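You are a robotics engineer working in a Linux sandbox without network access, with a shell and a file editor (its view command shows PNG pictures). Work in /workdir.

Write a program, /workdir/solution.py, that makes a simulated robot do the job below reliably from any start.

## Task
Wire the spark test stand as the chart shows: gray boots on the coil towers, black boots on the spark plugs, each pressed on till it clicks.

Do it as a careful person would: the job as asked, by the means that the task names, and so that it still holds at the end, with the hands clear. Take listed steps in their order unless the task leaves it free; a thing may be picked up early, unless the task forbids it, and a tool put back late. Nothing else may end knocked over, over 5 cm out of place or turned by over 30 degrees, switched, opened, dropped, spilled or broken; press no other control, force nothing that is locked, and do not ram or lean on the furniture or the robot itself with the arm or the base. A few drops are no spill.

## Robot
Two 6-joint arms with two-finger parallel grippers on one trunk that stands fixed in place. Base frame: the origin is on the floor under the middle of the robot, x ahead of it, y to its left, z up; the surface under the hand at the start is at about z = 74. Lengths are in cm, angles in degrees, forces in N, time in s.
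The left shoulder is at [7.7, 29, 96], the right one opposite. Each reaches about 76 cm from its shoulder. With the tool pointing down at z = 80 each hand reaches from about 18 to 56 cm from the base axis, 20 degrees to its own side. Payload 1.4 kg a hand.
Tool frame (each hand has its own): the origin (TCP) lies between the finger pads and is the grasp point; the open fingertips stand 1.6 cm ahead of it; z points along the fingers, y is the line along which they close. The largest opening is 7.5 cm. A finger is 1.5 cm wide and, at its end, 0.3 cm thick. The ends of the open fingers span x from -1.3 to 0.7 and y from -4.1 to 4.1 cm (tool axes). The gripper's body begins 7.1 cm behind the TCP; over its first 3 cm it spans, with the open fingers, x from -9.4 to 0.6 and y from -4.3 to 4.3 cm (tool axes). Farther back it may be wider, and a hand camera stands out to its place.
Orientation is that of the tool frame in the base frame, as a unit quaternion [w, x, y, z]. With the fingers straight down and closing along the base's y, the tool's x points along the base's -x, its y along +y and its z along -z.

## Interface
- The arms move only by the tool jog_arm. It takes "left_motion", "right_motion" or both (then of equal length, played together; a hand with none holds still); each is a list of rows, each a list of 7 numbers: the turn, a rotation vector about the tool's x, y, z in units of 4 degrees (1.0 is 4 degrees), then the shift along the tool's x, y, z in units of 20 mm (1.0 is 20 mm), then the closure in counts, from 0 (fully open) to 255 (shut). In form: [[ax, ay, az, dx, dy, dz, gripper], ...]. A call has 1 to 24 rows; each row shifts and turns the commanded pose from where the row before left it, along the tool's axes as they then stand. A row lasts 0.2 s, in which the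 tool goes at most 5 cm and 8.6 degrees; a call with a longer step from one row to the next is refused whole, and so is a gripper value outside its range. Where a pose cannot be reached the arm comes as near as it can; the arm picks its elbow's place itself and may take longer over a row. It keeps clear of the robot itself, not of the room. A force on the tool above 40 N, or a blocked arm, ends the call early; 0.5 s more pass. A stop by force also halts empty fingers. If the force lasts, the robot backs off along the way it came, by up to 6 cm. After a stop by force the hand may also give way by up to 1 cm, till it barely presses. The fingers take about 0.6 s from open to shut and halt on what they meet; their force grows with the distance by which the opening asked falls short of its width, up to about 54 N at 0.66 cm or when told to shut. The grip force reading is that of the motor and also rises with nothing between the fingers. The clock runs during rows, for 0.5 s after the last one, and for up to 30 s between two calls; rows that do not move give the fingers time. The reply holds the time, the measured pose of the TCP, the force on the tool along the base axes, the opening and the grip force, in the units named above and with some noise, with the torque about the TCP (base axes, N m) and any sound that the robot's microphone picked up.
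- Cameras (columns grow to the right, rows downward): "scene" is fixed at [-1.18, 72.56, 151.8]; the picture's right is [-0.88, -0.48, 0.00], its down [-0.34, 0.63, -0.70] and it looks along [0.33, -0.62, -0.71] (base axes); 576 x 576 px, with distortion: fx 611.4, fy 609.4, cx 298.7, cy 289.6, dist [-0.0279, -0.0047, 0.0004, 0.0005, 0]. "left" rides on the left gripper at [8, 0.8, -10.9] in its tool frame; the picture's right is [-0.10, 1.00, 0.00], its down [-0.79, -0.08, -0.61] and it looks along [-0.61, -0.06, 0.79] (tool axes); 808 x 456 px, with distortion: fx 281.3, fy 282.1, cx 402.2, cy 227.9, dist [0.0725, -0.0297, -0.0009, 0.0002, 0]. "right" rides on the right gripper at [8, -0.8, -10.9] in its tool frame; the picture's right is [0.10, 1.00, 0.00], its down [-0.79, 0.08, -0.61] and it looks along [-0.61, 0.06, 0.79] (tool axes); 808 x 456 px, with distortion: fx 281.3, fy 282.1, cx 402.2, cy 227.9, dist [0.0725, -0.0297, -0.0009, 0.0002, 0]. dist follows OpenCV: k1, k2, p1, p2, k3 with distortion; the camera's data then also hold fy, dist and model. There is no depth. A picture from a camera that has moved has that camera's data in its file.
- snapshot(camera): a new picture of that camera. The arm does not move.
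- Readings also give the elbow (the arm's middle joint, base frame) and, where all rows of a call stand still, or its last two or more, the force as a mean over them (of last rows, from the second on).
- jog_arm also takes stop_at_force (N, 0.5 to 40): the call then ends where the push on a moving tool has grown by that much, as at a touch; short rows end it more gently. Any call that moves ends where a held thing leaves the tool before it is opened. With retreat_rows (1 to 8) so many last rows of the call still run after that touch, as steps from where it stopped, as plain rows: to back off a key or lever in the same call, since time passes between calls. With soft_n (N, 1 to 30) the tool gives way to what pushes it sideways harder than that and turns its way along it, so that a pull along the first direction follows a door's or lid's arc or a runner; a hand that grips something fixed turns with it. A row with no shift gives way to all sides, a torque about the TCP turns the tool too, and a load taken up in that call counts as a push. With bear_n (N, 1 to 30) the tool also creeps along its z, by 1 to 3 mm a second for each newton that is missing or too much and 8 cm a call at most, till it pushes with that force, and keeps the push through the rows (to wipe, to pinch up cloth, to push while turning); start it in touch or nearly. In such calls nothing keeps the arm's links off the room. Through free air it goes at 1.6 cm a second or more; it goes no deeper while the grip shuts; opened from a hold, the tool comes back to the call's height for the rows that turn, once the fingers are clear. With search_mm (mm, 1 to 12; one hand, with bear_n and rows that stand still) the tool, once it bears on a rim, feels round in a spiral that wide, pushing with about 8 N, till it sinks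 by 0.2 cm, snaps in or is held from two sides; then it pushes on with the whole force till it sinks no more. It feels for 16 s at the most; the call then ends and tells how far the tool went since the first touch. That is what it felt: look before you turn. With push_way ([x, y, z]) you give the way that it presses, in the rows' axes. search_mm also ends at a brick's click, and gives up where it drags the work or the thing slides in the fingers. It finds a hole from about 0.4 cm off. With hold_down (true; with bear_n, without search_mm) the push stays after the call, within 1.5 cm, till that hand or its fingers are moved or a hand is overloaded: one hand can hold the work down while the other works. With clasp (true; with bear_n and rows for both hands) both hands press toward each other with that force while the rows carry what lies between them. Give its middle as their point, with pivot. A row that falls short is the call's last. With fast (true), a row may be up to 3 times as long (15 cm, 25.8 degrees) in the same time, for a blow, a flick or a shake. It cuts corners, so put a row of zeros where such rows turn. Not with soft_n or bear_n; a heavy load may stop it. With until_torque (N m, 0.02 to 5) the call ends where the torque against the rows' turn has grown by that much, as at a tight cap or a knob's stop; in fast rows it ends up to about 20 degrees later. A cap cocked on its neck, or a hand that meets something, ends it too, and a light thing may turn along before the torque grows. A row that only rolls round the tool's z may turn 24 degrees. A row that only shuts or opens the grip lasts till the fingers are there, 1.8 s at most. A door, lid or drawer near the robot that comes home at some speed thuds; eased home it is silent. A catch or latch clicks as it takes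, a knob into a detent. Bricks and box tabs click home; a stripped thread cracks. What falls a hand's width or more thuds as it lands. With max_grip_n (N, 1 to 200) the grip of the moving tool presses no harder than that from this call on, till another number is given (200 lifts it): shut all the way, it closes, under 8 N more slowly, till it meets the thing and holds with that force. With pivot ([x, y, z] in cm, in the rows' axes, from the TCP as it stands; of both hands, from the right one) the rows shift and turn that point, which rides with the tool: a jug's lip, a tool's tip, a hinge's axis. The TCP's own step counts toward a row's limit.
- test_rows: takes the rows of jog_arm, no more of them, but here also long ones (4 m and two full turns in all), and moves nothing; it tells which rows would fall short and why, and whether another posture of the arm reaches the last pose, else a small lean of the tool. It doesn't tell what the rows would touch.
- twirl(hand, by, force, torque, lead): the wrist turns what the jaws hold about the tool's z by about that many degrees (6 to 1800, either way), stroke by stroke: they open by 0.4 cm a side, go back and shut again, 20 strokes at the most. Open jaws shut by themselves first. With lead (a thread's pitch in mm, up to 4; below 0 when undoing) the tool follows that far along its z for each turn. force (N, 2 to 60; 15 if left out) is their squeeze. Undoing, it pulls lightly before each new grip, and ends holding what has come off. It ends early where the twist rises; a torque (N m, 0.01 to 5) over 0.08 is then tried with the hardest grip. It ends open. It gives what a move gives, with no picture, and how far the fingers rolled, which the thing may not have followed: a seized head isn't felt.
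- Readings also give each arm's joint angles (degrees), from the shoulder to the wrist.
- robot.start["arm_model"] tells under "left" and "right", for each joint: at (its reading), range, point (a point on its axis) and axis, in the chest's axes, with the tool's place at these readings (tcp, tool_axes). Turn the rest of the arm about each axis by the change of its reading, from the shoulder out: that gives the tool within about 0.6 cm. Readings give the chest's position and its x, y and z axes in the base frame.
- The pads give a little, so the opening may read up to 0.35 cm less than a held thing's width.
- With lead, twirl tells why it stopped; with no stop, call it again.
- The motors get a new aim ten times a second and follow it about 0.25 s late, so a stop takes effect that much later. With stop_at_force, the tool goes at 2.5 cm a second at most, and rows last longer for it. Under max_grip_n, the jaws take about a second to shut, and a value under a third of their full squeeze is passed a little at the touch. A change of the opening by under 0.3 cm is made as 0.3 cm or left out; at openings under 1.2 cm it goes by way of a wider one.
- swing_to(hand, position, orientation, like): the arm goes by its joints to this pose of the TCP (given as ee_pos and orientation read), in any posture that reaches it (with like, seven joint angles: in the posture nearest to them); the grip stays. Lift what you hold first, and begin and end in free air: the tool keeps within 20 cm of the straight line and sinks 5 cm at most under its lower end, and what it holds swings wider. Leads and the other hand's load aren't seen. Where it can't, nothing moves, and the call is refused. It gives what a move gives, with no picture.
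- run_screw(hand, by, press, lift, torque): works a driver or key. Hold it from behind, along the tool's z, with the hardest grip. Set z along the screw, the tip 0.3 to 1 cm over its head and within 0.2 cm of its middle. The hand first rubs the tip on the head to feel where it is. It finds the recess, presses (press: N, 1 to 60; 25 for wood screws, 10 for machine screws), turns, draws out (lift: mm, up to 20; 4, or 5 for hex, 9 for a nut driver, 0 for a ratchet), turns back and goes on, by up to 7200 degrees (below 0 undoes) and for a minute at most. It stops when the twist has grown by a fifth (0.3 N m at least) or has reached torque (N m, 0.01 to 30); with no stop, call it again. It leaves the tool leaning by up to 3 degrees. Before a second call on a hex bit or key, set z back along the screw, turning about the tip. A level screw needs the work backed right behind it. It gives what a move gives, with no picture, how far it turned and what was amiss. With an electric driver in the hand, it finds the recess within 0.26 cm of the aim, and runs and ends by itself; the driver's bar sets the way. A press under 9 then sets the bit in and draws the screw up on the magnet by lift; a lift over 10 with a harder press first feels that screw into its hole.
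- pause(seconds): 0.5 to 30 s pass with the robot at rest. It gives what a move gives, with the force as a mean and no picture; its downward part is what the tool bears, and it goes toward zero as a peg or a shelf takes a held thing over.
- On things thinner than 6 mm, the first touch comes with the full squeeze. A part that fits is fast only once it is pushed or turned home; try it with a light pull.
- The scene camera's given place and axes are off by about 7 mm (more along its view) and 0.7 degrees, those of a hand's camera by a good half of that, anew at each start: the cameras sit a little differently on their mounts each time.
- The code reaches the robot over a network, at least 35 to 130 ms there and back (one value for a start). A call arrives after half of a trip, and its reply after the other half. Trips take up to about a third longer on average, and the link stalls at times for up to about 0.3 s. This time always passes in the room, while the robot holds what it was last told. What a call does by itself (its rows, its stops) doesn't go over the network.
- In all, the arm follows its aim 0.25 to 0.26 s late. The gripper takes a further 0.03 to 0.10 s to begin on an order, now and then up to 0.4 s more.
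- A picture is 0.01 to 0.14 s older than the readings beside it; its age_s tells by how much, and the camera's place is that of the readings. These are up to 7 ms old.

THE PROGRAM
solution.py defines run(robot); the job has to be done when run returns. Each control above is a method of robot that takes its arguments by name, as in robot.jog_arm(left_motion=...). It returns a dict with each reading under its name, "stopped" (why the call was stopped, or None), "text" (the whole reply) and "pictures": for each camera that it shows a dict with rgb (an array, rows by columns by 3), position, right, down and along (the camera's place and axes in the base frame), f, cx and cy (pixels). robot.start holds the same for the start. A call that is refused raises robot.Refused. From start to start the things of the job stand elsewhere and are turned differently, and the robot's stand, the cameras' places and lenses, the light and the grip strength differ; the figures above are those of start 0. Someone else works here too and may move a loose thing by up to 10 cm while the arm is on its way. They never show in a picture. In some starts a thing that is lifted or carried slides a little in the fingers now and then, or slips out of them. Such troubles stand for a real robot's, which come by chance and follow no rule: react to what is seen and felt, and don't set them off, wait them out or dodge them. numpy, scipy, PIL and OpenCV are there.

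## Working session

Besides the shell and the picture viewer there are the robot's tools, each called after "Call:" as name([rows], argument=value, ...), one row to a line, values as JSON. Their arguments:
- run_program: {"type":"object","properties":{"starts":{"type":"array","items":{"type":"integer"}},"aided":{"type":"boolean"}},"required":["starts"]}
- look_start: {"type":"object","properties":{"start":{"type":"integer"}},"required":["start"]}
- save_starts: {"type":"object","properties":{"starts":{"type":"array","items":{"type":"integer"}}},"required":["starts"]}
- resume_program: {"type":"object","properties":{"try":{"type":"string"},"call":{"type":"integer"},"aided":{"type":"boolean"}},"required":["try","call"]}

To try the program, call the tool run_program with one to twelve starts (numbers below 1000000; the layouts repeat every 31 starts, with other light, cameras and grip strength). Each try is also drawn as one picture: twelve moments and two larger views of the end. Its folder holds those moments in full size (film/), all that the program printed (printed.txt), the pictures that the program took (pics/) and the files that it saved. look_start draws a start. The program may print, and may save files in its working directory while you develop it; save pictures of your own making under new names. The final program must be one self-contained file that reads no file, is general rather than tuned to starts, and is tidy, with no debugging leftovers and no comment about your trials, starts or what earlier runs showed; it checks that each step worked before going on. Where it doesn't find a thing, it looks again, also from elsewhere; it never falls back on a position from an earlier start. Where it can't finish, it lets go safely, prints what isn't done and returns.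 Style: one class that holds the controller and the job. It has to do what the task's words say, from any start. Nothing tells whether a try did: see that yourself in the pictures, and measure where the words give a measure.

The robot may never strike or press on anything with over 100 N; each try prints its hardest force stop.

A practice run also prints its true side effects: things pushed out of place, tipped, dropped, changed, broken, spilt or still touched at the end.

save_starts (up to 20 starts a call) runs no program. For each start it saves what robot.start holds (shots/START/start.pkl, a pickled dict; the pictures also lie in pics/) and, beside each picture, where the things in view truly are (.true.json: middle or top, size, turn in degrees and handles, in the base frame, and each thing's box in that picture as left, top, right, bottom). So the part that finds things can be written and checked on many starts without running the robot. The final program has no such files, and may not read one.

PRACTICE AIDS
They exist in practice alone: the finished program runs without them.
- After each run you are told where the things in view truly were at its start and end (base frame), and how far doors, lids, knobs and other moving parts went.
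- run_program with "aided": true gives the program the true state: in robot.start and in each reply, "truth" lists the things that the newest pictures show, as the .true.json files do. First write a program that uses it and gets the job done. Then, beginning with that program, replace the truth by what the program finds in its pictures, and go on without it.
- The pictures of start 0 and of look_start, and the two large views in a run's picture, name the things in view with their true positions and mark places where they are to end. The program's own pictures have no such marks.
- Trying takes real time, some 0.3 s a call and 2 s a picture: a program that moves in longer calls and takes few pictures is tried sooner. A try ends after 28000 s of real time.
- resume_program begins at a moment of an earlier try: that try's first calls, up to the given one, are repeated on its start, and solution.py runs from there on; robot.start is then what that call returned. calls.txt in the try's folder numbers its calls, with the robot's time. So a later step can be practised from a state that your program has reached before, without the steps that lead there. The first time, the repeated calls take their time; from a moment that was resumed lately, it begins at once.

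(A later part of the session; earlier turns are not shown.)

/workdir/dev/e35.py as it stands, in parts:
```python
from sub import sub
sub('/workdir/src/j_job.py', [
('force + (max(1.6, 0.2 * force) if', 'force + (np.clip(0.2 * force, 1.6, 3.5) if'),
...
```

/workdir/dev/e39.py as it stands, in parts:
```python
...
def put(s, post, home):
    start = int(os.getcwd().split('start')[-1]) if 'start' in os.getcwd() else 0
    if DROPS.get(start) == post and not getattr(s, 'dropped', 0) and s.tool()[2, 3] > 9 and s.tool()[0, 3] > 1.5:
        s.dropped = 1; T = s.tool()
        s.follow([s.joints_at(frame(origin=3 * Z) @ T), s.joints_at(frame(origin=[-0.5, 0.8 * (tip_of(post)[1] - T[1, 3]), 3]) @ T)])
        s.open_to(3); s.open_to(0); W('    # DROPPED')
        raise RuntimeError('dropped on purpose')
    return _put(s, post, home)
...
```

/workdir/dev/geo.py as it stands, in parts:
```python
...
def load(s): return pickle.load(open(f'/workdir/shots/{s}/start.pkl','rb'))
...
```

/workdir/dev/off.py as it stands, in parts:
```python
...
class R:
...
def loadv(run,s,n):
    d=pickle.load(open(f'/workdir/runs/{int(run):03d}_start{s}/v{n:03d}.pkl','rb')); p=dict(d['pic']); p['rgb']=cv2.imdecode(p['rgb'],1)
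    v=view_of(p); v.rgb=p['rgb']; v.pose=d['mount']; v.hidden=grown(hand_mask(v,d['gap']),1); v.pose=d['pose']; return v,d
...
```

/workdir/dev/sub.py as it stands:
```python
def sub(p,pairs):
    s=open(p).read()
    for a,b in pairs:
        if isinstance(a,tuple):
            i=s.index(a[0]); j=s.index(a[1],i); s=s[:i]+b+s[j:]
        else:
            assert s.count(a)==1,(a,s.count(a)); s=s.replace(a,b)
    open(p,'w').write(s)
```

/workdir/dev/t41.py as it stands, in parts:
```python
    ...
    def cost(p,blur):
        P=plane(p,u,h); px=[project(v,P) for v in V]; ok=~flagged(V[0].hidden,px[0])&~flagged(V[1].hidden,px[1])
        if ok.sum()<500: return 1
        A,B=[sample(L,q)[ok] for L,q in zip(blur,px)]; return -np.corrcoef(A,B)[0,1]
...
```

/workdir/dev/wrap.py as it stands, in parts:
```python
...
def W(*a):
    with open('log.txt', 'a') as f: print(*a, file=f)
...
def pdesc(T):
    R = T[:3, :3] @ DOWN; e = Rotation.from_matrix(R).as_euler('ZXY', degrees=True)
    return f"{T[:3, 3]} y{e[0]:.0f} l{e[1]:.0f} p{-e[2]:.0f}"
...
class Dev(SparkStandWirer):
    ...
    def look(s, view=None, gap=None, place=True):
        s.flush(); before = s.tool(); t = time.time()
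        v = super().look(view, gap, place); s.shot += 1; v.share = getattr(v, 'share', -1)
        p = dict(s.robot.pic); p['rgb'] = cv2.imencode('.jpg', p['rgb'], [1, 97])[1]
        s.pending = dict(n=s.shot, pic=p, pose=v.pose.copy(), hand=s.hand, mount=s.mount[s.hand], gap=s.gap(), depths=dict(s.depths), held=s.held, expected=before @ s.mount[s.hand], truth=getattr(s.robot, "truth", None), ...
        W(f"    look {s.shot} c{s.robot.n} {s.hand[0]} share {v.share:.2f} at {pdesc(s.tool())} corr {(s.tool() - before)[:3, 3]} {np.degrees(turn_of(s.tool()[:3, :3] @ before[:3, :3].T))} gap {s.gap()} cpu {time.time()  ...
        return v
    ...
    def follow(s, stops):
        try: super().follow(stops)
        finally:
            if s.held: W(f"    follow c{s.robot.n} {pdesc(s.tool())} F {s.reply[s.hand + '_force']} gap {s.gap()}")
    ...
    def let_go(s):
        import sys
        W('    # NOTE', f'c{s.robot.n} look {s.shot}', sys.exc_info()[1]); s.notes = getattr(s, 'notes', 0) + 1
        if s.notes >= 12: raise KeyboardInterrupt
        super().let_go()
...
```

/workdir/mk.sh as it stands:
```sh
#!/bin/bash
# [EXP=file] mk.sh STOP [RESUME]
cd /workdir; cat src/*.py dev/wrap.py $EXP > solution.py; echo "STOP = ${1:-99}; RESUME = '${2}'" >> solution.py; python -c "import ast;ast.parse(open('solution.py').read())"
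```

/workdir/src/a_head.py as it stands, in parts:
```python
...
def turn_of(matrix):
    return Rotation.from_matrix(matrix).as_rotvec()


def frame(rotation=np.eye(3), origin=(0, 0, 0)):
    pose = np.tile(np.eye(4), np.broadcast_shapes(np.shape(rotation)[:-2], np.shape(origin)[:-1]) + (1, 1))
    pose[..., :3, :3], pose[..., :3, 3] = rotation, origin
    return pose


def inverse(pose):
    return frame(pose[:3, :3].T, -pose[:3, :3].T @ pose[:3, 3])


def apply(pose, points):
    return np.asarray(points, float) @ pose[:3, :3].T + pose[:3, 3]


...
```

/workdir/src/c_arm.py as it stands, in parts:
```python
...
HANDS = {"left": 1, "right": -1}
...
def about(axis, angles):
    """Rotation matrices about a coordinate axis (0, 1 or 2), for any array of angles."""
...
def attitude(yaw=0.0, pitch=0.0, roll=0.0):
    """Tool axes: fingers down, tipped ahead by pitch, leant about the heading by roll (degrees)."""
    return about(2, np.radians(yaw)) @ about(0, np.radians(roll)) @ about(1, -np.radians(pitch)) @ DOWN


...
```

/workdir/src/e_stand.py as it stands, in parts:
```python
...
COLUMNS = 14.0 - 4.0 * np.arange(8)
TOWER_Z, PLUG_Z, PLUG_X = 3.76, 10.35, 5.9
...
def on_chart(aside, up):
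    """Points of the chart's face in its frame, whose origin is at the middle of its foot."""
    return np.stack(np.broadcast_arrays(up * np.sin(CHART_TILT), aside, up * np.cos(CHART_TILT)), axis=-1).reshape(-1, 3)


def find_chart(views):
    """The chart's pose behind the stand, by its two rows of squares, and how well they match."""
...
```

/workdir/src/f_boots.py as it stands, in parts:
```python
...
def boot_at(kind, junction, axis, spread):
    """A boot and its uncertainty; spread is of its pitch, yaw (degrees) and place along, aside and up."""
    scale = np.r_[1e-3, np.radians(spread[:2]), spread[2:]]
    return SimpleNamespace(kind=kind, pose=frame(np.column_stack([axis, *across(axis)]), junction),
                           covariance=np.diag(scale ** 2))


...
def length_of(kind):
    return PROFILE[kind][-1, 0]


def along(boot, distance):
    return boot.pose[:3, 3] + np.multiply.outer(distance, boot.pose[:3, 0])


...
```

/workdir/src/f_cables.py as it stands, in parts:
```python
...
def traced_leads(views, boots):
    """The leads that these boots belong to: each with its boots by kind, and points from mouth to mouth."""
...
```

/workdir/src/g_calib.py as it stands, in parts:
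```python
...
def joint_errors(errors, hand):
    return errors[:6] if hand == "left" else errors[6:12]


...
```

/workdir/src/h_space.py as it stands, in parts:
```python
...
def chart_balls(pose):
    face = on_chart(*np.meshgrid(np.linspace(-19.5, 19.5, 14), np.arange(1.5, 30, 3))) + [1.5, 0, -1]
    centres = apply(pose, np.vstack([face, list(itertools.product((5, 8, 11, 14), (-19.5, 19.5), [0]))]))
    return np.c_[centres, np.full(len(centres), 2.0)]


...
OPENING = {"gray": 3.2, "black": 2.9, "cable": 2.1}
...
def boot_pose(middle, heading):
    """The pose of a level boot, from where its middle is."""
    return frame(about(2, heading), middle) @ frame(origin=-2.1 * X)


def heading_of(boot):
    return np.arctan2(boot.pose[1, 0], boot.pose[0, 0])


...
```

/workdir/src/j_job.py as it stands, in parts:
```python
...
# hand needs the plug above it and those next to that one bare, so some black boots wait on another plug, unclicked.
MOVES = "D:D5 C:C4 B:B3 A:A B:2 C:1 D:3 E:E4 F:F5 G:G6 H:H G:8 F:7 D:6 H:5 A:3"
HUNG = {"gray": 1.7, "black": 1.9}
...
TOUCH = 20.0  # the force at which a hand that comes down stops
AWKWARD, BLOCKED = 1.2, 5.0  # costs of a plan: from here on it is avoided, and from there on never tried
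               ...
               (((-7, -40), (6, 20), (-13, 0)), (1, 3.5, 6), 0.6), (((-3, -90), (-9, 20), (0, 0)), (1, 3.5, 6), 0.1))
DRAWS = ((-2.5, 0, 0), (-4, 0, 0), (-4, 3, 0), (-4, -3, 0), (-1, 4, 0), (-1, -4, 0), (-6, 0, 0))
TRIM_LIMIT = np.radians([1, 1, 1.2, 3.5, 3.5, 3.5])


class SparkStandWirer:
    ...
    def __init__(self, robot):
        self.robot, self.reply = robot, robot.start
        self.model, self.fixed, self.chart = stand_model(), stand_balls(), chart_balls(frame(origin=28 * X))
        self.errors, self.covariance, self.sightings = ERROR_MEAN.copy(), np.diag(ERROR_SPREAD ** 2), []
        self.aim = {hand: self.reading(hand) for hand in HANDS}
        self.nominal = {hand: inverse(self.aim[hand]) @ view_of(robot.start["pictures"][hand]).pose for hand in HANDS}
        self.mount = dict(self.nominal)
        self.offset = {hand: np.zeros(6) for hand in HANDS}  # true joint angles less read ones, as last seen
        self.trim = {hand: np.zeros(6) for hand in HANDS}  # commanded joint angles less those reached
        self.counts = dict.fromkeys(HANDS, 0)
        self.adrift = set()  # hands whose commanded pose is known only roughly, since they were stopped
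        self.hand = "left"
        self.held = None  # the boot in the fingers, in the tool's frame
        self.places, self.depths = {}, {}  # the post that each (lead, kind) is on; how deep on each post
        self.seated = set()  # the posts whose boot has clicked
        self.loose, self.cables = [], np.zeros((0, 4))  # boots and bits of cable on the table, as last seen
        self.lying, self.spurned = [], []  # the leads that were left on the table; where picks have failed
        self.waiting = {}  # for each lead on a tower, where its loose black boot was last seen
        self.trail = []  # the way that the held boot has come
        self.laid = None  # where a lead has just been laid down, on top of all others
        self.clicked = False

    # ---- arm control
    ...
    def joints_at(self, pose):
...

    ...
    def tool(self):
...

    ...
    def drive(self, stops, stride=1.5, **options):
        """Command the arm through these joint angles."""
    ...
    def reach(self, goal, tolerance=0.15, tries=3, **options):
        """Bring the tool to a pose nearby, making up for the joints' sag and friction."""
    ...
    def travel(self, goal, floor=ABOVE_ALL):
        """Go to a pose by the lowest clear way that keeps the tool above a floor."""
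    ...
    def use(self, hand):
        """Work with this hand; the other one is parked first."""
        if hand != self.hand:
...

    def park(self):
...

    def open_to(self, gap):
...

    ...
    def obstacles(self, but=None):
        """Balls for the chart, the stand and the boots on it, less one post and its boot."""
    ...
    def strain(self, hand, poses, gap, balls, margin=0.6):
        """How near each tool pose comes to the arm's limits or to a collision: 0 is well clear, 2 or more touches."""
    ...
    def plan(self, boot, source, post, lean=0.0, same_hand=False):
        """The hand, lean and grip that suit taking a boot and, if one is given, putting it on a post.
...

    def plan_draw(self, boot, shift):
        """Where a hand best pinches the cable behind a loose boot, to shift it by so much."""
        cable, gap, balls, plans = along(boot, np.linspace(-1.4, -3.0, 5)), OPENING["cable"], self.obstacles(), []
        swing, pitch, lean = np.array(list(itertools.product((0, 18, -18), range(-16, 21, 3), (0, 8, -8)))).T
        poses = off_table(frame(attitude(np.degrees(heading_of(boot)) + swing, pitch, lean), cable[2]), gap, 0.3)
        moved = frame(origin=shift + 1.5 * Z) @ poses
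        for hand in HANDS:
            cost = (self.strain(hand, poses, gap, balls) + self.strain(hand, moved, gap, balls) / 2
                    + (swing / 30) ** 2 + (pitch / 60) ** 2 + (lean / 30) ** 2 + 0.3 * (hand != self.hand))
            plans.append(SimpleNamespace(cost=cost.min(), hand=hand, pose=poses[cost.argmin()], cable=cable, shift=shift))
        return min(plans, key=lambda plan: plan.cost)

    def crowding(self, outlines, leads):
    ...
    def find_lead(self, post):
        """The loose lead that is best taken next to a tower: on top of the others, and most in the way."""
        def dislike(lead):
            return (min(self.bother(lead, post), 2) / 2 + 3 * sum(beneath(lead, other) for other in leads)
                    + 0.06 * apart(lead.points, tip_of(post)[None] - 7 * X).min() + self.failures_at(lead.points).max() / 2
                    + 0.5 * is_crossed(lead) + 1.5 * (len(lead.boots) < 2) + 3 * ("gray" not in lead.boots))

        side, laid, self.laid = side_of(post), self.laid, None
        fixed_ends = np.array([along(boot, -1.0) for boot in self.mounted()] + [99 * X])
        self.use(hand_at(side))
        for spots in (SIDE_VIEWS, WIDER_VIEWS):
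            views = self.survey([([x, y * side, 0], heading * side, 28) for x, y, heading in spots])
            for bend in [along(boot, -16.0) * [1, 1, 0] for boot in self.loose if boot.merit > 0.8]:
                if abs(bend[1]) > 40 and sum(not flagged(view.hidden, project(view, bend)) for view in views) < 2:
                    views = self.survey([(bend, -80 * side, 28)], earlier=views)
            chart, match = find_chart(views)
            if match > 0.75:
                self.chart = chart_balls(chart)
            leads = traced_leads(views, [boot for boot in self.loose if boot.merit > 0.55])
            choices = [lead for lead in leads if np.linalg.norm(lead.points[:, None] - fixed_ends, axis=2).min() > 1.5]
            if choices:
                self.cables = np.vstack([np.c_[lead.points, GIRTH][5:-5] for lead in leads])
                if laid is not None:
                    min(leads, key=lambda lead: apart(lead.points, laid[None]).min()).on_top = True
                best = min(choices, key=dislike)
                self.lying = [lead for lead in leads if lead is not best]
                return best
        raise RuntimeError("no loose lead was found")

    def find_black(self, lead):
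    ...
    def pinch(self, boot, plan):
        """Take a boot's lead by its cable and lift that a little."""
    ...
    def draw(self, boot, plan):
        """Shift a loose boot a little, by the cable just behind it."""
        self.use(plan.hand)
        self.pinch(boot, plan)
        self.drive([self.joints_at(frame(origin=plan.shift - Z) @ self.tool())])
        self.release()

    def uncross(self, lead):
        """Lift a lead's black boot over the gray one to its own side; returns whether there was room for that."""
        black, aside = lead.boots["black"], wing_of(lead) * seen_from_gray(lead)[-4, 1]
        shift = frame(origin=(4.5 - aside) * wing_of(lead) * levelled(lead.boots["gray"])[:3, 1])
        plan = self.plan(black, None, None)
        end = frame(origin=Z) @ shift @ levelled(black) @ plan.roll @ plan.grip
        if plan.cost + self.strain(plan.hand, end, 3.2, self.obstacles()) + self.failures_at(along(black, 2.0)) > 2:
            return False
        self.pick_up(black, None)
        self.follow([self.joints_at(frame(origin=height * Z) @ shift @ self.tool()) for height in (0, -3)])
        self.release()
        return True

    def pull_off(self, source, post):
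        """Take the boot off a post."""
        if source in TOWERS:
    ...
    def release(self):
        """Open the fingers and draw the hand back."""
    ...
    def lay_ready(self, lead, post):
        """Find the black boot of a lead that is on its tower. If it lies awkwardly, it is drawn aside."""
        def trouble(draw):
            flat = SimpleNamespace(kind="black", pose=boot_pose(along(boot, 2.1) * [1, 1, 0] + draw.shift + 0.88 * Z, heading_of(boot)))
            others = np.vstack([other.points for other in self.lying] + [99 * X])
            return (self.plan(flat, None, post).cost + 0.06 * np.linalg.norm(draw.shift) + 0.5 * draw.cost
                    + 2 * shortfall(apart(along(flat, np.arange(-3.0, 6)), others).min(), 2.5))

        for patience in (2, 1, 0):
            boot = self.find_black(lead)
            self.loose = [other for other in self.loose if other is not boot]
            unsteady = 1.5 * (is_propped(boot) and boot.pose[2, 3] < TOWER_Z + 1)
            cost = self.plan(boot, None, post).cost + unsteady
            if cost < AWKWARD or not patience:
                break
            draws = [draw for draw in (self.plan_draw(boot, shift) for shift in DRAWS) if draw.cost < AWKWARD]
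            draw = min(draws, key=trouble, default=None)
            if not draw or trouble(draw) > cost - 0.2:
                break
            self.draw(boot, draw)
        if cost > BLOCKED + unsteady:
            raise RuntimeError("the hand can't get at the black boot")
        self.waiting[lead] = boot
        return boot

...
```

View /workdir/dev/z.png

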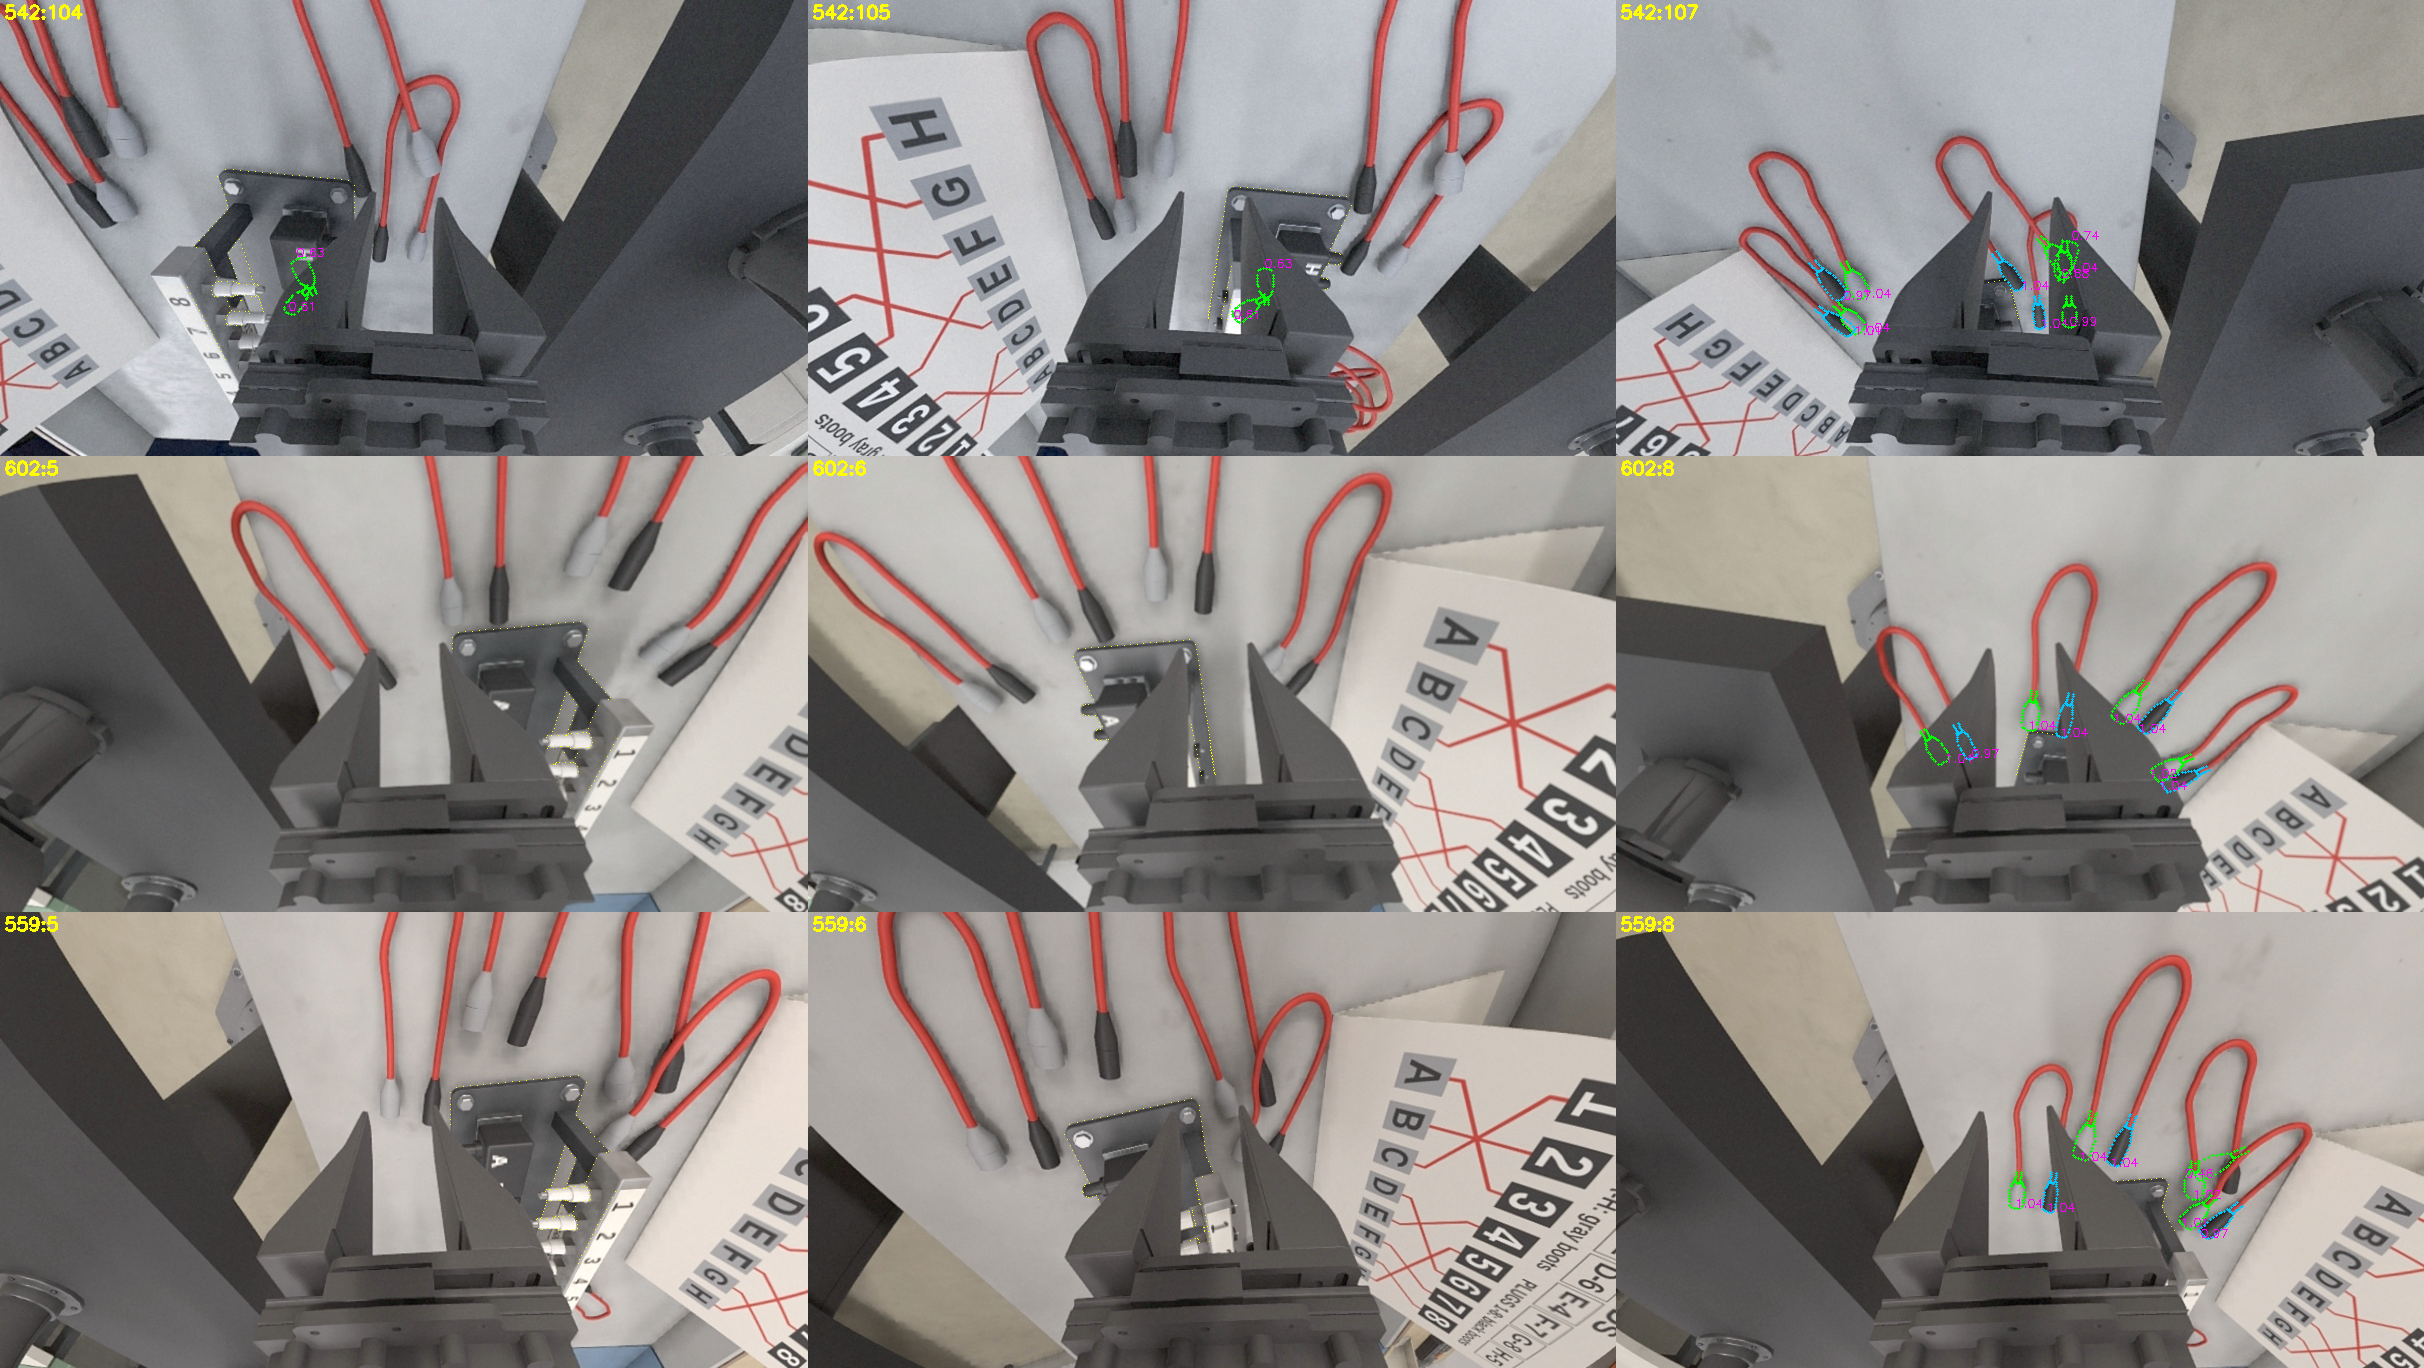

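```bash
cd /workdir; tail -22 src/f_cables.py; python - <<'E'
import sys; sys.path.insert(0,'dev')
from sub import sub
sub('src/j_job.py',[
("""DRAWS = ((-2.5, 0, 0), (-4, 0, 0), (-4, 3, 0), (-4, -3, 0), (-1, 4, 0), (-1, -4, 0), (-6, 0, 0))
""","""DRAWS = ((-2.5, 0, 0), (-4, 0, 0), (-4, 3, 0), (-4, -3, 0), (-1, 4, 0), (-1, -4, 0), (-6, 0, 0))
PERCHES = [(1.6, aside, 6.4) for aside in (0, 2, -2, 4, -4)]  # on the coils, for a boot that fell between gray ones
NUDGE = 5.0  # how far a corner of the chart is pushed back; its middle goes half as far
"""),
("""        self.laid = None  # where a lead has just been laid down, on top of all others
        self.clicked = False
""","""        self.laid = None  # where a lead has just been laid down, on top of all others
        self.clicked = self.nudged = False
"""),
("""    def plan_draw(self, boot, shift):
        \"\"\"Where a hand best pinches the cable behind a loose boot, to shift it by so much.\"\"\"
        cable, gap, balls, plans = along(boot, np.linspace(-1.4, -3.0, 5)), OPENING["cable"], self.obstacles(), []
""","""    def plan_draw(self, boot, goal, balls):
        \"\"\"Where a hand best pinches the cable behind a loose boot, to bring that boot's middle to a goal.\"\"\"
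        cable, gap, plans = along(boot, np.linspace(-1.4, -3.0, 5)), OPENING["cable"], []
        shift = (goal - along(boot, 2.1)) * [1, 1, goal[2] > TOWER_Z]
"""),
("""            plans.append(SimpleNamespace(cost=cost.min(), hand=hand, pose=poses[cost.argmin()], cable=cable, shift=shift))
""","""            plans.append(SimpleNamespace(cost=cost.min(), hand=hand, pose=poses[cost.argmin()], cable=cable,
                                         goal=goal, shift=shift))
"""),
("""            chart, match = find_chart(views)
            if match > 0.75:
                self.chart = chart_balls(chart)
            leads = traced_leads(views, [boot for boot in self.loose if boot.merit > 0.55])
            choices = [lead for lead in leads if np.linalg.norm(lead.points[:, None] - fixed_ends, axis=2).min() > 1.5]
""","""            leads = traced_leads(views, [boot for boot in self.loose if boot.merit > 0.55])
            choices = [lead for lead in leads if np.linalg.norm(lead.points[:, None] - fixed_ends, axis=2).min() > 1.5]
            chart, match = find_chart(views)
            if match > 0.75:
                self.chart = chart_balls(chart)
                free = [lead for lead in choices if not is_pinned(lead, chart, side)]
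                if len(free) < len(choices) and not self.nudged:
                    self.nudge_chart(chart, side)
                    return self.find_lead(post)
                choices = free
"""),
("""        \"\"\"Shift a loose boot a little, by the cable just behind it.\"\"\"
        self.use(plan.hand)
        self.pinch(boot, plan)
        self.drive([self.joints_at(frame(origin=plan.shift - Z) @ self.tool())])
        self.release()
""","""        \"\"\"Shift a loose boot a little, by the cable just behind it.\"\"\"
        self.use(plan.hand)
        self.pinch(boot, plan)
        shifts = [plan.shift * Z, plan.shift - Z / 2, plan.shift - 2 * Z] if plan.shift[2] else [plan.shift - Z]
        self.drive([self.joints_at(frame(origin=shift) @ self.tool()) for shift in shifts])
        self.release()

    def nudge_chart(self, chart, side):
        \"\"\"Push a front corner of the chart back, off the lead that it stands on.\"\"\"
        swing, pitch = np.array(list(itertools.product(range(0, 61, 10), range(20, 61, 5)))).T
        poses = chart @ frame(attitude(-side * swing, pitch), on_chart(17 * side, 4) - 3 * X) @ frame(origin=-1.6 * Z)
        push = frame(origin=chart[:3, :3] @ [3 + NUDGE, -side, 0])
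        before = poses[(self.strain(self.hand, poses, OPENING["cable"], self.obstacles(), 2.5) + (swing / 90) ** 2
                        + self.strain(self.hand, push @ poses, OPENING["cable"], self.fixed)).argmin()]
        self.open_to(OPENING["cable"])
        self.travel(before)
        self.reach(before, 0.3)
        self.nudged = True
        self.reach(push @ before, 0.5, 2, stop_at_force=TOUCH)
        self.reach(before, 1)
"""),
("""            flat = SimpleNamespace(kind="black", pose=boot_pose(along(boot, 2.1) * [1, 1, 0] + draw.shift + 0.88 * Z, heading_of(boot)))
""","""            flat = SimpleNamespace(kind="black", pose=boot_pose(draw.goal, heading_of(boot)))
"""),
("""            draws = [draw for draw in (self.plan_draw(boot, shift) for shift in DRAWS) if draw.cost < AWKWARD]
""","""            middle, balls = along(boot, 2.1), self.obstacles()
            draws = [self.plan_draw(boot, goal, balls) for goal in middle * [1, 1, 0] + 0.88 * Z + DRAWS]
            draws = [draw for draw in draws if draw.cost < AWKWARD]
            if cost > BLOCKED + unsteady and abs(middle[1]) < COLUMNS[0]:
                rigid = balls[balls[:, 0] > -2.5]  # the gray boots' cables give way
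                draws += [self.plan_draw(boot, goal, rigid) for goal in middle * Y + PERCHES]
"""),
])
open('src/f_cables.py','a').write('''

def is_pinned(lead, chart, side):
    """Whether a lead runs in under a front corner of the chart and out at its side."""
    behind, aside, height = (apply(inverse(chart), lead.points) * [1, side, 1]).T
    near = (abs(height) < 1.5) & (behind < 6) & (aside > 15)
    return (near & (behind > 0) & (aside < 19.5)).any() and (near & (behind > 2.2) & (aside < 21.5)).any()
''')
E
./mk.sh 99; cat > dev/t96.py <<'E'
exec(open('/workdir/dev/off.py').read())
import re
for s,n,lead,post,mid,yaw,up in ((603,97,'D','3',(-0.5,4.05,4.1),-6,16),(607,208,'F','7',(-0.11,-8.57,3.5),7,-2),(608,192,'D','6',(-0.33,4.11,3.44),-9,3),(608,205,'D','6',(-0.48,4.37,1.9),-6,4)):
    v,d=loadv(39,s,n); D=Dev(R()); D.errors=d['errors']; D.hand=d['hand']; D.depths=d['depths']; D.offset={h:joint_errors(D.errors,h).copy() for h in HANDS}
    a=np.array([np.cos(np.radians(yaw))*np.cos(np.radians(up)),np.sin(np.radians(yaw))*np.cos(np.radians(up)),np.sin(np.radians(up))])
    b=boot_at('black',mid-a*length_of('black')/2,a,np.ones(5)); print('=====',s,sorted(D.depths))
    D.find_black=lambda lead:b
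    def draw(boot,plan): print('DRAW',plan.goal,plan.shift,plan.hand,round(plan.cost,2),pdesc(plan.pose)); raise RuntimeError
    D.draw=draw
    try: D.lay_ready(lead,post)
    except RuntimeError as e: print(e)
for r,s,n in ((34,477,8),(34,477,145),(29,105,8),(29,105,119),(26,43,8),(23,12,8),(37,542,107),(39,602,8),(38,559,8)):
    L=pickle.load(open(f'/workdir/runs/{r:03d}_start{s}/leads{n:03d}.pkl','rb')); leads=[l for l in [L['best']]+L['lying'] if l]
    c,m=find_chart([loadv(r,s,k)[0] for k in L['shots']]); print(r,s,n,[bool(is_pinned(l,c,np.sign(leads[0].points[:,1].mean()))) for l in leads])
v,d=loadv(34,477,8); D=Dev(R()); D.errors=d['errors']; D.hand='left'; D.offset={h:joint_errors(D.errors,h).copy() for h in HANDS}
c=frame(about(2,-.04),[29.6,3,0]); D.chart=chart_balls(c); D.nudge_chart(c,1)
E
python dev/t96.py 2>&1 | cut -c1-170
```

```text
def lie_of(lead):
    """A level frame between a lead's boots; its x points away from the bend."""
    middle = lead.points[[2, -3]].mean(axis=0)
    way = middle - lead.points[20:31].mean(axis=0)
    return boot_pose([*middle[:2], 1.0], np.arctan2(way[1], way[0]))


def seen_from_gray(lead):
    """A lead's points in the frame of its gray boot, beginning with that one."""
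    points = apply(inverse(levelled(lead.boots["gray"])), lead.points)
    return points if np.linalg.norm(points[5]) < np.linalg.norm(points[-6]) else points[::-1]


def wing_of(lead):
    """To which side of its gray boot's heading a lead bends: 1 to the left, -1 to the right."""
    ways = np.diff(seen_from_gray(lead)[13:-13], axis=0)
    return 1 if np.cross(ways[:-1], ways[1:])[:, 2].sum() < 0 else -1


def is_crossed(lead):
    """Whether a lead's two ends lie across each other."""
    return len(lead.boots) == 2 and wing_of(lead) * seen_from_gray(lead)[-4, 1] < 1.0
===== 603 ['1', '2', 'A', 'B', 'C', 'D']
    plan b[-0.5   4.05  4.1 ] yaw-6 up16 m0.00 -> left cost 10.04 grip [ 3.17 -0.24  0.98] y-0 l14 p-4 cpu 0.8
    plan b[2.08 4.05 6.4 ] yaw-6 up0 m0.00 -> left cost 0.36 grip [2.22 0.   0.9 ] y-0 l0 p17 cpu 0.8
    plan b[2.08 6.05 6.4 ] yaw-6 up0 m0.00 -> left cost 0.39 grip [2.28 0.   0.93] y-0 l0 p13 cpu 0.8
    plan b[2.08 2.05 6.4 ] yaw-6 up0 m0.00 -> left cost 0.38 grip [2.22 0.   0.9 ] y-0 l0 p17 cpu 0.8
    plan b[2.08 8.05 6.4 ] yaw-6 up0 m0.00 -> left cost 2.04 grip [ 1.92 -0.34  0.83] y-0 l22 p17 cpu 0.8
    plan b[2.08 0.05 6.4 ] yaw-6 up0 m0.00 -> left cost 0.37 grip [2.22 0.   0.9 ] y-0 l0 p17 cpu 0.8
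    plan b[2.08 4.05 6.4 ] yaw-6 up0 m0.00 -> left cost 0.36 grip [2.22 0.   0.9 ] y-0 l0 p17 cpu 0.8
DRAW [1.6 4.1 6.4] [2.56 0.   2.43] left 0.58 [-5.07  4.53  2.78] y-24 l8 p14

===== 607 ['1', '2', '3', '4', '8', 'A', 'B', 'C', 'D', 'E', 'F', 'G', 'H']
    plan b[-0.11 -8.57  3.5 ] yaw7 up-2 m0.00 -> right cost 10.71 grip [ 1.55 -0.3   0.48] y-0 l32 p45 cpu 0.6
    plan b[ 2.08 -8.57  6.4 ] yaw7 up0 m0.00 -> right cost 0.39 grip [2.22 0.   0.9 ] y-0 l0 p17 cpu 0.6
    plan b[ 2.08 -6.57  6.4 ] yaw7 up0 m0.00 -> right cost 0.37 grip [2.22 0.   0.9 ] y-0 l0 p17 cpu 0.6
    plan b[  2.08 -10.57   6.4 ] yaw7 up0 m0.00 -> right cost 0.66 grip [1.92 0.11 0.89] y-0 l-7 p17 cpu 0.5
    plan b[ 2.08 -4.57  6.4 ] yaw7 up0 m0.00 -> right cost 0.39 grip [2.22 0.   0.9 ] y-0 l0 p17 cpu 0.4
    plan b[  2.08 -12.57   6.4 ] yaw7 up0 m0.00 -> right cost 1.33 grip [ 1.63 -0.16  0.65] y-0 l14 p38 cpu 0.4
    plan b[ 2.08 -8.57  6.4 ] yaw7 up0 m0.00 -> right cost 0.39 grip [2.22 0.   0.9 ] y-0 l0 p17 cpu 0.4
DRAW [ 1.6  -8.63  6.4 ] [2.19 0.   2.88] right 0.6 [-4.86 -9.15  3.67] y-11 l-8 p20

===== 608 ['1', '2', '4', '7', '8', 'A', 'B', 'C', 'D', 'E', 'F', 'G', 'H']
    plan b[-0.33  4.11  3.44] yaw-9 up3 m0.00 -> left cost 13.83 grip [ 2.   -0.18  0.72] y-0 l14 p32 cpu 0.6
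    plan b[2.08 4.11 6.4 ] yaw-9 up0 m0.00 -> left cost 1.42 grip [ 1.55 -0.21  0.52] y-0 l22 p45 cpu 0.6
    plan b[2.08 6.11 6.4 ] yaw-9 up0 m0.00 -> left cost 0.47 grip [ 1.93 -0.08  0.66] y-0 l7 p38 cpu 0.5
    plan b[2.08 2.11 6.4 ] yaw-9 up0 m0.00 -> left cost 0.67 grip [1.63 0.   0.66] y-0 l0 p38 cpu 0.6
    plan b[2.08 8.11 6.4 ] yaw-9 up0 m0.00 -> left cost 2.59 grip [ 2.14 -0.32  0.79] y-0 l22 p22 cpu 0.5
    plan b[2.08 0.11 6.4 ] yaw-9 up0 m0.00 -> left cost 1.81 grip [1.63 0.25 0.62] y-0 l-22 p38 cpu 0.6
    plan b[2.08 6.11 6.4 ] yaw-9 up0 m0.00 -> left cost 0.47 grip [ 1.93 -0.08  0.66] y-0 l7 p38 cpu 0.5
DRAW [1.6  6.19 6.4 ] [2.41 2.   2.99] left 1.25 [-5.05  4.86  3.19] y-27 l0 p20

===== 608 ['1', '2', '4', '7', '8', 'A', 'B', 'C', 'D', 'E', 'F', 'G', 'H']
    plan b[-0.48  4.37  1.9 ] yaw-6 up4 m0.00 -> left cost 11.48 grip [ 1.55 -0.3   0.48] y-0 l32 p45 cpu 0.5
    plan b[2.08 4.37 6.4 ] yaw-6 up0 m0.00 -> left cost 1.30 grip [1.63 0.16 0.65] y-0 l-14 p38 cpu 0.5
    plan b[2.08 6.37 6.4 ] yaw-6 up0 m0.00 -> left cost 0.53 grip [ 1.93 -0.08  0.66] y-0 l7 p38 cpu 0.5
    plan b[2.08 2.37 6.4 ] yaw-6 up0 m0.00 -> left cost 0.49 grip [2.22 0.   0.9 ] y-0 l0 p17 cpu 0.5
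    plan b[2.08 8.37 6.4 ] yaw-6 up0 m0.00 -> left cost 1.70 grip [1.63 0.16 0.65] y-0 l-14 p38 cpu 0.4
    plan b[2.08 0.37 6.4 ] yaw-6 up0 m0.00 -> left cost 1.77 grip [1.63 0.16 0.65] y-0 l-14 p38 cpu 0.4
    plan b[2.08 2.37 6.4 ] yaw-6 up0 m0.00 -> left cost 0.49 grip [2.22 0.   0.9 ] y-0 l0 p17 cpu 0.4
DRAW [1.6  2.42 6.4 ] [ 2.56 -2.    4.53] left 2.74 [-5.23  4.87  1.81] y-24 l0 p20

34 477 8 [False, False, True, False]
34 477 145 [False, True]
29 105 8 [False, False, False, True, True]
29 105 119 [False, False, True, False, True]
26 43 8 [False, False, False, True, True]
23 12 8 [False, False, False, True]
37 542 107 [False, False, False, False]
39 602 8 [False, False, False, False]
38 559 8 [False, False, False, False]
    travel c0 t0 l [28.08 20.29  4.49] y-12 l0 p50 err [0. 0. 0.] q [ 4. 54. 84. -5. 84. -7.]
    reach c0 [28.08 20.29  4.49] y-12 l0 p50 [0. 0. 0.] F [-1.6, 0.4, -0.6]
    reach c0 [36.04 18.97  4.49] y-12 l0 p50 [ 0. -0.  0.] F [-1.6, 0.4, -0.6]
    reach c0 [28.08 20.29  4.49] y-12 l0 p50 [0. 0. 0.] F [-1.6, 0.4, -0.6]
```

```bash
cd /workdir; cat > dev/e41.py <<'E'
START = int(os.getcwd().split('start')[-1]) if 'start' in os.getcwd() else 0
MOVES, DROP = {12: ("D:D5 C:C4 B:B3 A:A", ''), 603: ("D:D5 C:C1 D:3", '3'), 607: ("F:F5 G:G8 F:7", '7'), 608: ("D:D3 C:C1 E:E4 D:6", '6')}.get(START, (MOVES, ''))
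_put = Dev.put
def put(s, post, home):
    if DROP == post and not getattr(s, 'dropped', 0) and s.tool()[2, 3] > 9 and s.tool()[0, 3] > 1.5:
        s.dropped = 1; T = s.tool()
        s.follow([s.joints_at(frame(origin=3 * Z) @ T), s.joints_at(frame(origin=[-0.5, {'3': 4.3, '7': -8.3, '6': 3.7}[post] - T[1, 3], 3]) @ T)])
        s.open_to(3); s.open_to(0); W('    # DROPPED')
        raise RuntimeError('dropped on purpose')
    return _put(s, post, home)
Dev.put = put
def inspect(s): s.park(); s.look(); raise KeyboardInterrupt
Dev.inspect = inspect
_nudge = Dev.nudge_chart
def nudge_chart(s, chart, side):
    W('    # NUDGE', chart[:2, 3], s.shot); _nudge(s, chart, side); s.look(place=False)
Dev.nudge_chart = nudge_chart
_fc = find_chart
def find_chart(views):
    c, m = _fc(views); W('    # CHART', c[:2, 3], round(np.degrees(turn_of(c[:3, :3])[2]), 1), round(m, 2)); return c, m
E
sed -i 's/s.notes >= 12/s.notes >= 5/' dev/wrap.py; ./mk.sh 99; timeout 200 python dev/smoke.py 12 | tail -3; EXP=dev/e41.py ./mk.sh 99
```

```text
Traceback (most recent call last):
  File "/workdir/dev/smoke.py", line 3, in <module>
    run_,s_,n_=map(int,sys.argv[1:4])
    ^^^^^^^^^^
ValueError: not enough values to unpack (expected 3, got 1)
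```

Call:
run_program(starts=[12,603,607,608], aided=true)

```text
start 12: the program ran to its end; ended at 88 s after 35 calls; force stops 0; side effects: none; picture: runs/041_start12/film.png
truly, at the start (base frame, cm): red ignition lead middle [32.8, 26.2, 74.5]; gray boot middle [30.6, 17.9, 75.0], turned -4.0 degrees; black boot middle [32.9, 15.2, 74.9], turned 156.0 degrees; red ignition lead middle [27.6, -29.2, 74.5]; gray boot middle [25.4, -19.4, 75.0], turned 17.0 degrees; black boot middle [29.8, -18.9, 74.9], turned 25.0 degrees; red ignition lead middle [38.4, 38.7, 74.5]; gray boot middle [35.6, 29.0, 75.0], turned 15.0 degrees; black boot middle [40.0, 28.2, 74.9], turned 133.0 degrees; red ignition lead middle [37.2, -35.2, 74.5]; gray boot middle [36.7, -25.1, 75.0], turned 8.0 degrees; black boot middle [41.1, -25.3, 74.9], turned 16.0 degrees; red ignition lead middle [64.4, 25.4, 74.8]; gray boot middle [57.0, 18.8, 75.0], turned 142.0 degrees; black boot middle [58.6, 16.9, 74.9], turned 129.0 degrees; red ignition lead middle [51.8, -28.7, 74.5]
truly, at the end (base frame, cm): red ignition lead middle [32.8, 26.2, 74.5]; gray boot middle [30.6, 17.9, 75.0], turned -4.0 degrees; black boot middle [32.9, 15.2, 74.9], turned 156.0 degrees; red ignition lead middle [27.6, -29.2, 74.5]; gray boot middle [25.4, -19.4, 75.0], turned 17.0 degrees; black boot middle [29.8, -18.9, 74.9], turned 25.0 degrees; red ignition lead middle [38.4, 38.7, 74.5]; gray boot middle [35.6, 29.0, 75.0], turned 15.0 degrees; black boot middle [40.0, 28.2, 74.9], turned 133.0 degrees; red ignition lead middle [37.2, -35.2, 74.5]; gray boot middle [36.7, -25.1, 75.0], turned 8.0 degrees; black boot middle [41.1, -25.3, 74.9], turned 16.0 degrees; red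 ignition lead middle [66.0, 25.6, 74.8]; gray boot middle [57.6, 20.4, 75.0], turned 132.0 degrees; black boot middle [58.6, 18.5, 74.9], turned 117.0 degrees; red ignition lead middle [51.8, -28.7, 74.5]
TypeError: object of type 'NoneType' has no len()
op 0 t 88.4 real 132 0 on

start 603: the program ran to its end; ended at 909 s after 358 calls; force stops 1, the hardest at 47 N; side effects: none; picture: runs/041_start603/film.png
truly, at the start (base frame, cm): red ignition lead middle [29.9, 33.4, 74.8]; gray boot middle [24.7, 24.7, 75.1], turned 13.0 degrees; black boot middle [28.8, 23.0, 74.9], turned -17.0 degrees; red ignition lead middle [31.4, -13.5, 74.5]; gray boot middle [25.7, -5.1, 75.0], turned 39.0 degrees; black boot middle [29.6, -3.0, 74.9], turned 47.0 degrees; red ignition lead middle [32.7, 42.8, 74.5]; gray boot middle [30.5, 32.9, 75.1], turned 39.0 degrees; black boot middle [34.9, 32.4, 74.9], turned 28.0 degrees; red ignition lead middle [39.6, -29.4, 74.5]; gray boot middle [37.7, -19.5, 75.0], turned 16.0 degrees; black boot middle [42.1, -19.1, 74.9], turned 24.0 degrees; red ignition lead middle [54.5, 33.2, 75.4]; gray boot middle [57.1, 23.4, 75.1], turned -169.0 degrees; black boot middle [61.2, 25.2, 74.9], turned -150.0 degrees; red ignition lead middle [47.8, -25.8, 74.5]
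truly, at the end (base frame, cm): red ignition lead middle [25.7, 13.4, 75.8]; gray boot middle [35.1, 11.0, 77.7], turned -169.0 degrees; black boot middle [35.7, 13.0, 78.1], turned 146.0 degrees; red ignition lead middle [31.4, -13.5, 74.5]; gray boot middle [25.7, -5.1, 75.0], turned 39.0 degrees; black boot middle [29.6, -3.0, 74.9], turned 47.0 degrees; red ignition lead middle [29.7, 22.0, 79.6]; gray boot middle [35.3, 15.0, 77.8], turned -91.0 degrees; black boot middle [41.7, 23.0, 84.4], turned 94.0 degrees; red ignition lead middle [39.6, -29.4, 74.5]; gray boot middle [37.7, -19.5, 75.0], turned 16.0 degrees; black boot middle [42.1, -19.1, 74.9], turned 24.0 degrees; red ignition lead middle [54.5, 33.2, 75.4]; gray boot middle [57.1, 23.4, 75.1], turned -169.0 degrees; black boot middle [61.2, 25.2, 74.9], turned -150.0 degrees; red ignition lead middle [47.8, -25.8, 74.5]
move D 3: dropped on purpose
move D 3: the fingers missed the cable
move D 3: the boot isn't where it was seen
move D 3: the boot isn't where it was seen
move D 3: the hand can't get at the black boot
op 8 t 908.5 real 1519 3 on

start 607: the program ran to its end; ended at 1051 s after 590 calls; force stops 3, the hardest at 40 N; side effects: none; picture: runs/041_start607/film.png
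truly, at the start (base frame, cm): red ignition lead middle [26.5, 37.0, 74.5]; gray boot middle [23.3, 27.4, 75.0], turned 20.0 degrees; black boot middle [27.6, 26.5, 74.9], turned 101.0 degrees; red ignition lead middle [32.9, -32.0, 74.5]; gray boot middle [28.3, -22.9, 75.0], turned 48.0 degrees; black boot middle [31.7, -21.7, 74.9], turned -161.0 degrees; red ignition lead middle [34.5, 24.1, 74.5]; gray boot middle [27.6, 16.7, 75.0], turned -5.0 degrees; black boot middle [31.2, 14.0, 74.9], turned 76.0 degrees; red ignition lead middle [46.3, -35.8, 75.0]; gray boot middle [45.0, -26.1, 75.8], turned -15.0 degrees; black boot middle [43.2, -25.9, 74.8], turned 6.0 degrees; red ignition lead middle [52.4, 35.2, 74.5]; gray boot middle [46.0, 27.3, 75.0], turned 2.0 degrees; black boot middle [49.7, 24.9, 74.9], turned 2.0 degrees; red ignition lead middle [48.6, -34.0, 75.1]
truly, at the end (base frame, cm): red ignition lead middle [26.5, 37.0, 74.5]; gray boot middle [23.3, 27.4, 75.0], turned 20.0 degrees; black boot middle [27.6, 26.5, 74.9], turned 101.0 degrees; red ignition lead middle [25.6, -8.2, 76.4]; gray boot middle [35.8, -7.0, 77.8], turned -57.0 degrees; black boot middle [34.9, -11.6, 79.5], turned -13.0 degrees; red ignition lead middle [34.5, 24.1, 74.5]; gray boot middle [27.6, 16.7, 75.0], turned -5.0 degrees; black boot middle [31.2, 14.0, 74.9], turned 76.0 degrees; red ignition lead middle [46.0, -35.8, 74.6]; gray boot middle [44.9, -26.1, 75.5], turned -79.0 degrees; black boot middle [42.8, -25.9, 74.9], turned -97.0 degrees; red ignition lead middle [52.4, 35.2, 74.5]; gray boot middle [46.0, 27.3, 75.0], turned 2.0 degrees; black boot middle [49.7, 24.9, 74.9], turned 2.0 degrees; red ignition lead middle [48.4, -34.1, 75.1]
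move F 7: dropped on purpose
move F 7: the hand can't get at the black boot
move F 7: the boot has come off 7
move F 7: the black boot wasn't found
move F 7: the black boot wasn't found
op 8 t 1050.3 real 1832 3 on

start 608: the program ran to its end; ended at 646 s after 365 calls; force stops 0; side effects: none; picture: runs/041_start608/film.png
truly, at the start (base frame, cm): red ignition lead middle [25.8, 24.1, 74.5]; gray boot middle [22.8, 14.5, 75.0], turned 21.0 degrees; black boot middle [27.1, 13.6, 74.9], turned 101.0 degrees; red ignition lead middle [23.8, -34.4, 74.5]; gray boot middle [24.2, -24.3, 75.0], turned 2.0 degrees; black boot middle [28.6, -25.0, 74.9], turned 10.0 degrees; red ignition lead middle [38.9, 22.2, 74.5]; gray boot middle [37.2, 12.3, 75.0], turned 29.0 degrees; black boot middle [41.7, 12.0, 74.9], turned 109.0 degrees; red ignition lead middle [32.9, -46.4, 74.5]; gray boot middle [36.5, -37.0, 75.0], turned -16.0 degrees; black boot middle [40.4, -39.0, 74.9], turned -8.0 degrees; red ignition lead middle [56.4, 11.8, 74.5]; gray boot middle [52.6, 3.9, 75.0], turned -26.0 degrees; black boot middle [55.9, 1.0, 74.9], turned 119.0 degrees; red ignition lead middle [58.6, -36.3, 74.5]
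truly, at the end (base frame, cm): red ignition lead middle [29.3, 1.1, 80.6]; gray boot middle [35.6, -5.0, 77.8], turned 168.0 degrees; black boot middle [41.7, 3.0, 84.3], turned 97.0 degrees; red ignition lead middle [30.3, -12.8, 83.0]; gray boot middle [35.8, -13.0, 77.8], turned 137.0 degrees; black boot middle [41.7, -9.0, 84.4], turned 89.0 degrees; red ignition lead middle [29.7, -13.3, 82.8]; gray boot middle [35.8, -9.0, 77.8], turned -78.0 degrees; black boot middle [41.7, -17.0, 84.4], turned 90.0 degrees; red ignition lead middle [32.9, -46.4, 74.5]; gray boot middle [36.5, -37.0, 75.0], turned -16.0 degrees; black boot middle [40.4, -39.0, 74.9], turned -8.0 degrees; red ignition lead middle [56.4, 11.8, 74.5]; gray boot middle [52.6, 3.9, 75.0], turned -26.0 degrees; black boot middle [55.9, 1.0, 74.9], turned 119.0 degrees; red ignition lead middle [58.6, -36.3, 74.5]
move D 6: the boot has come off 3
op 7 t 646.0 real 1150 6 on
```

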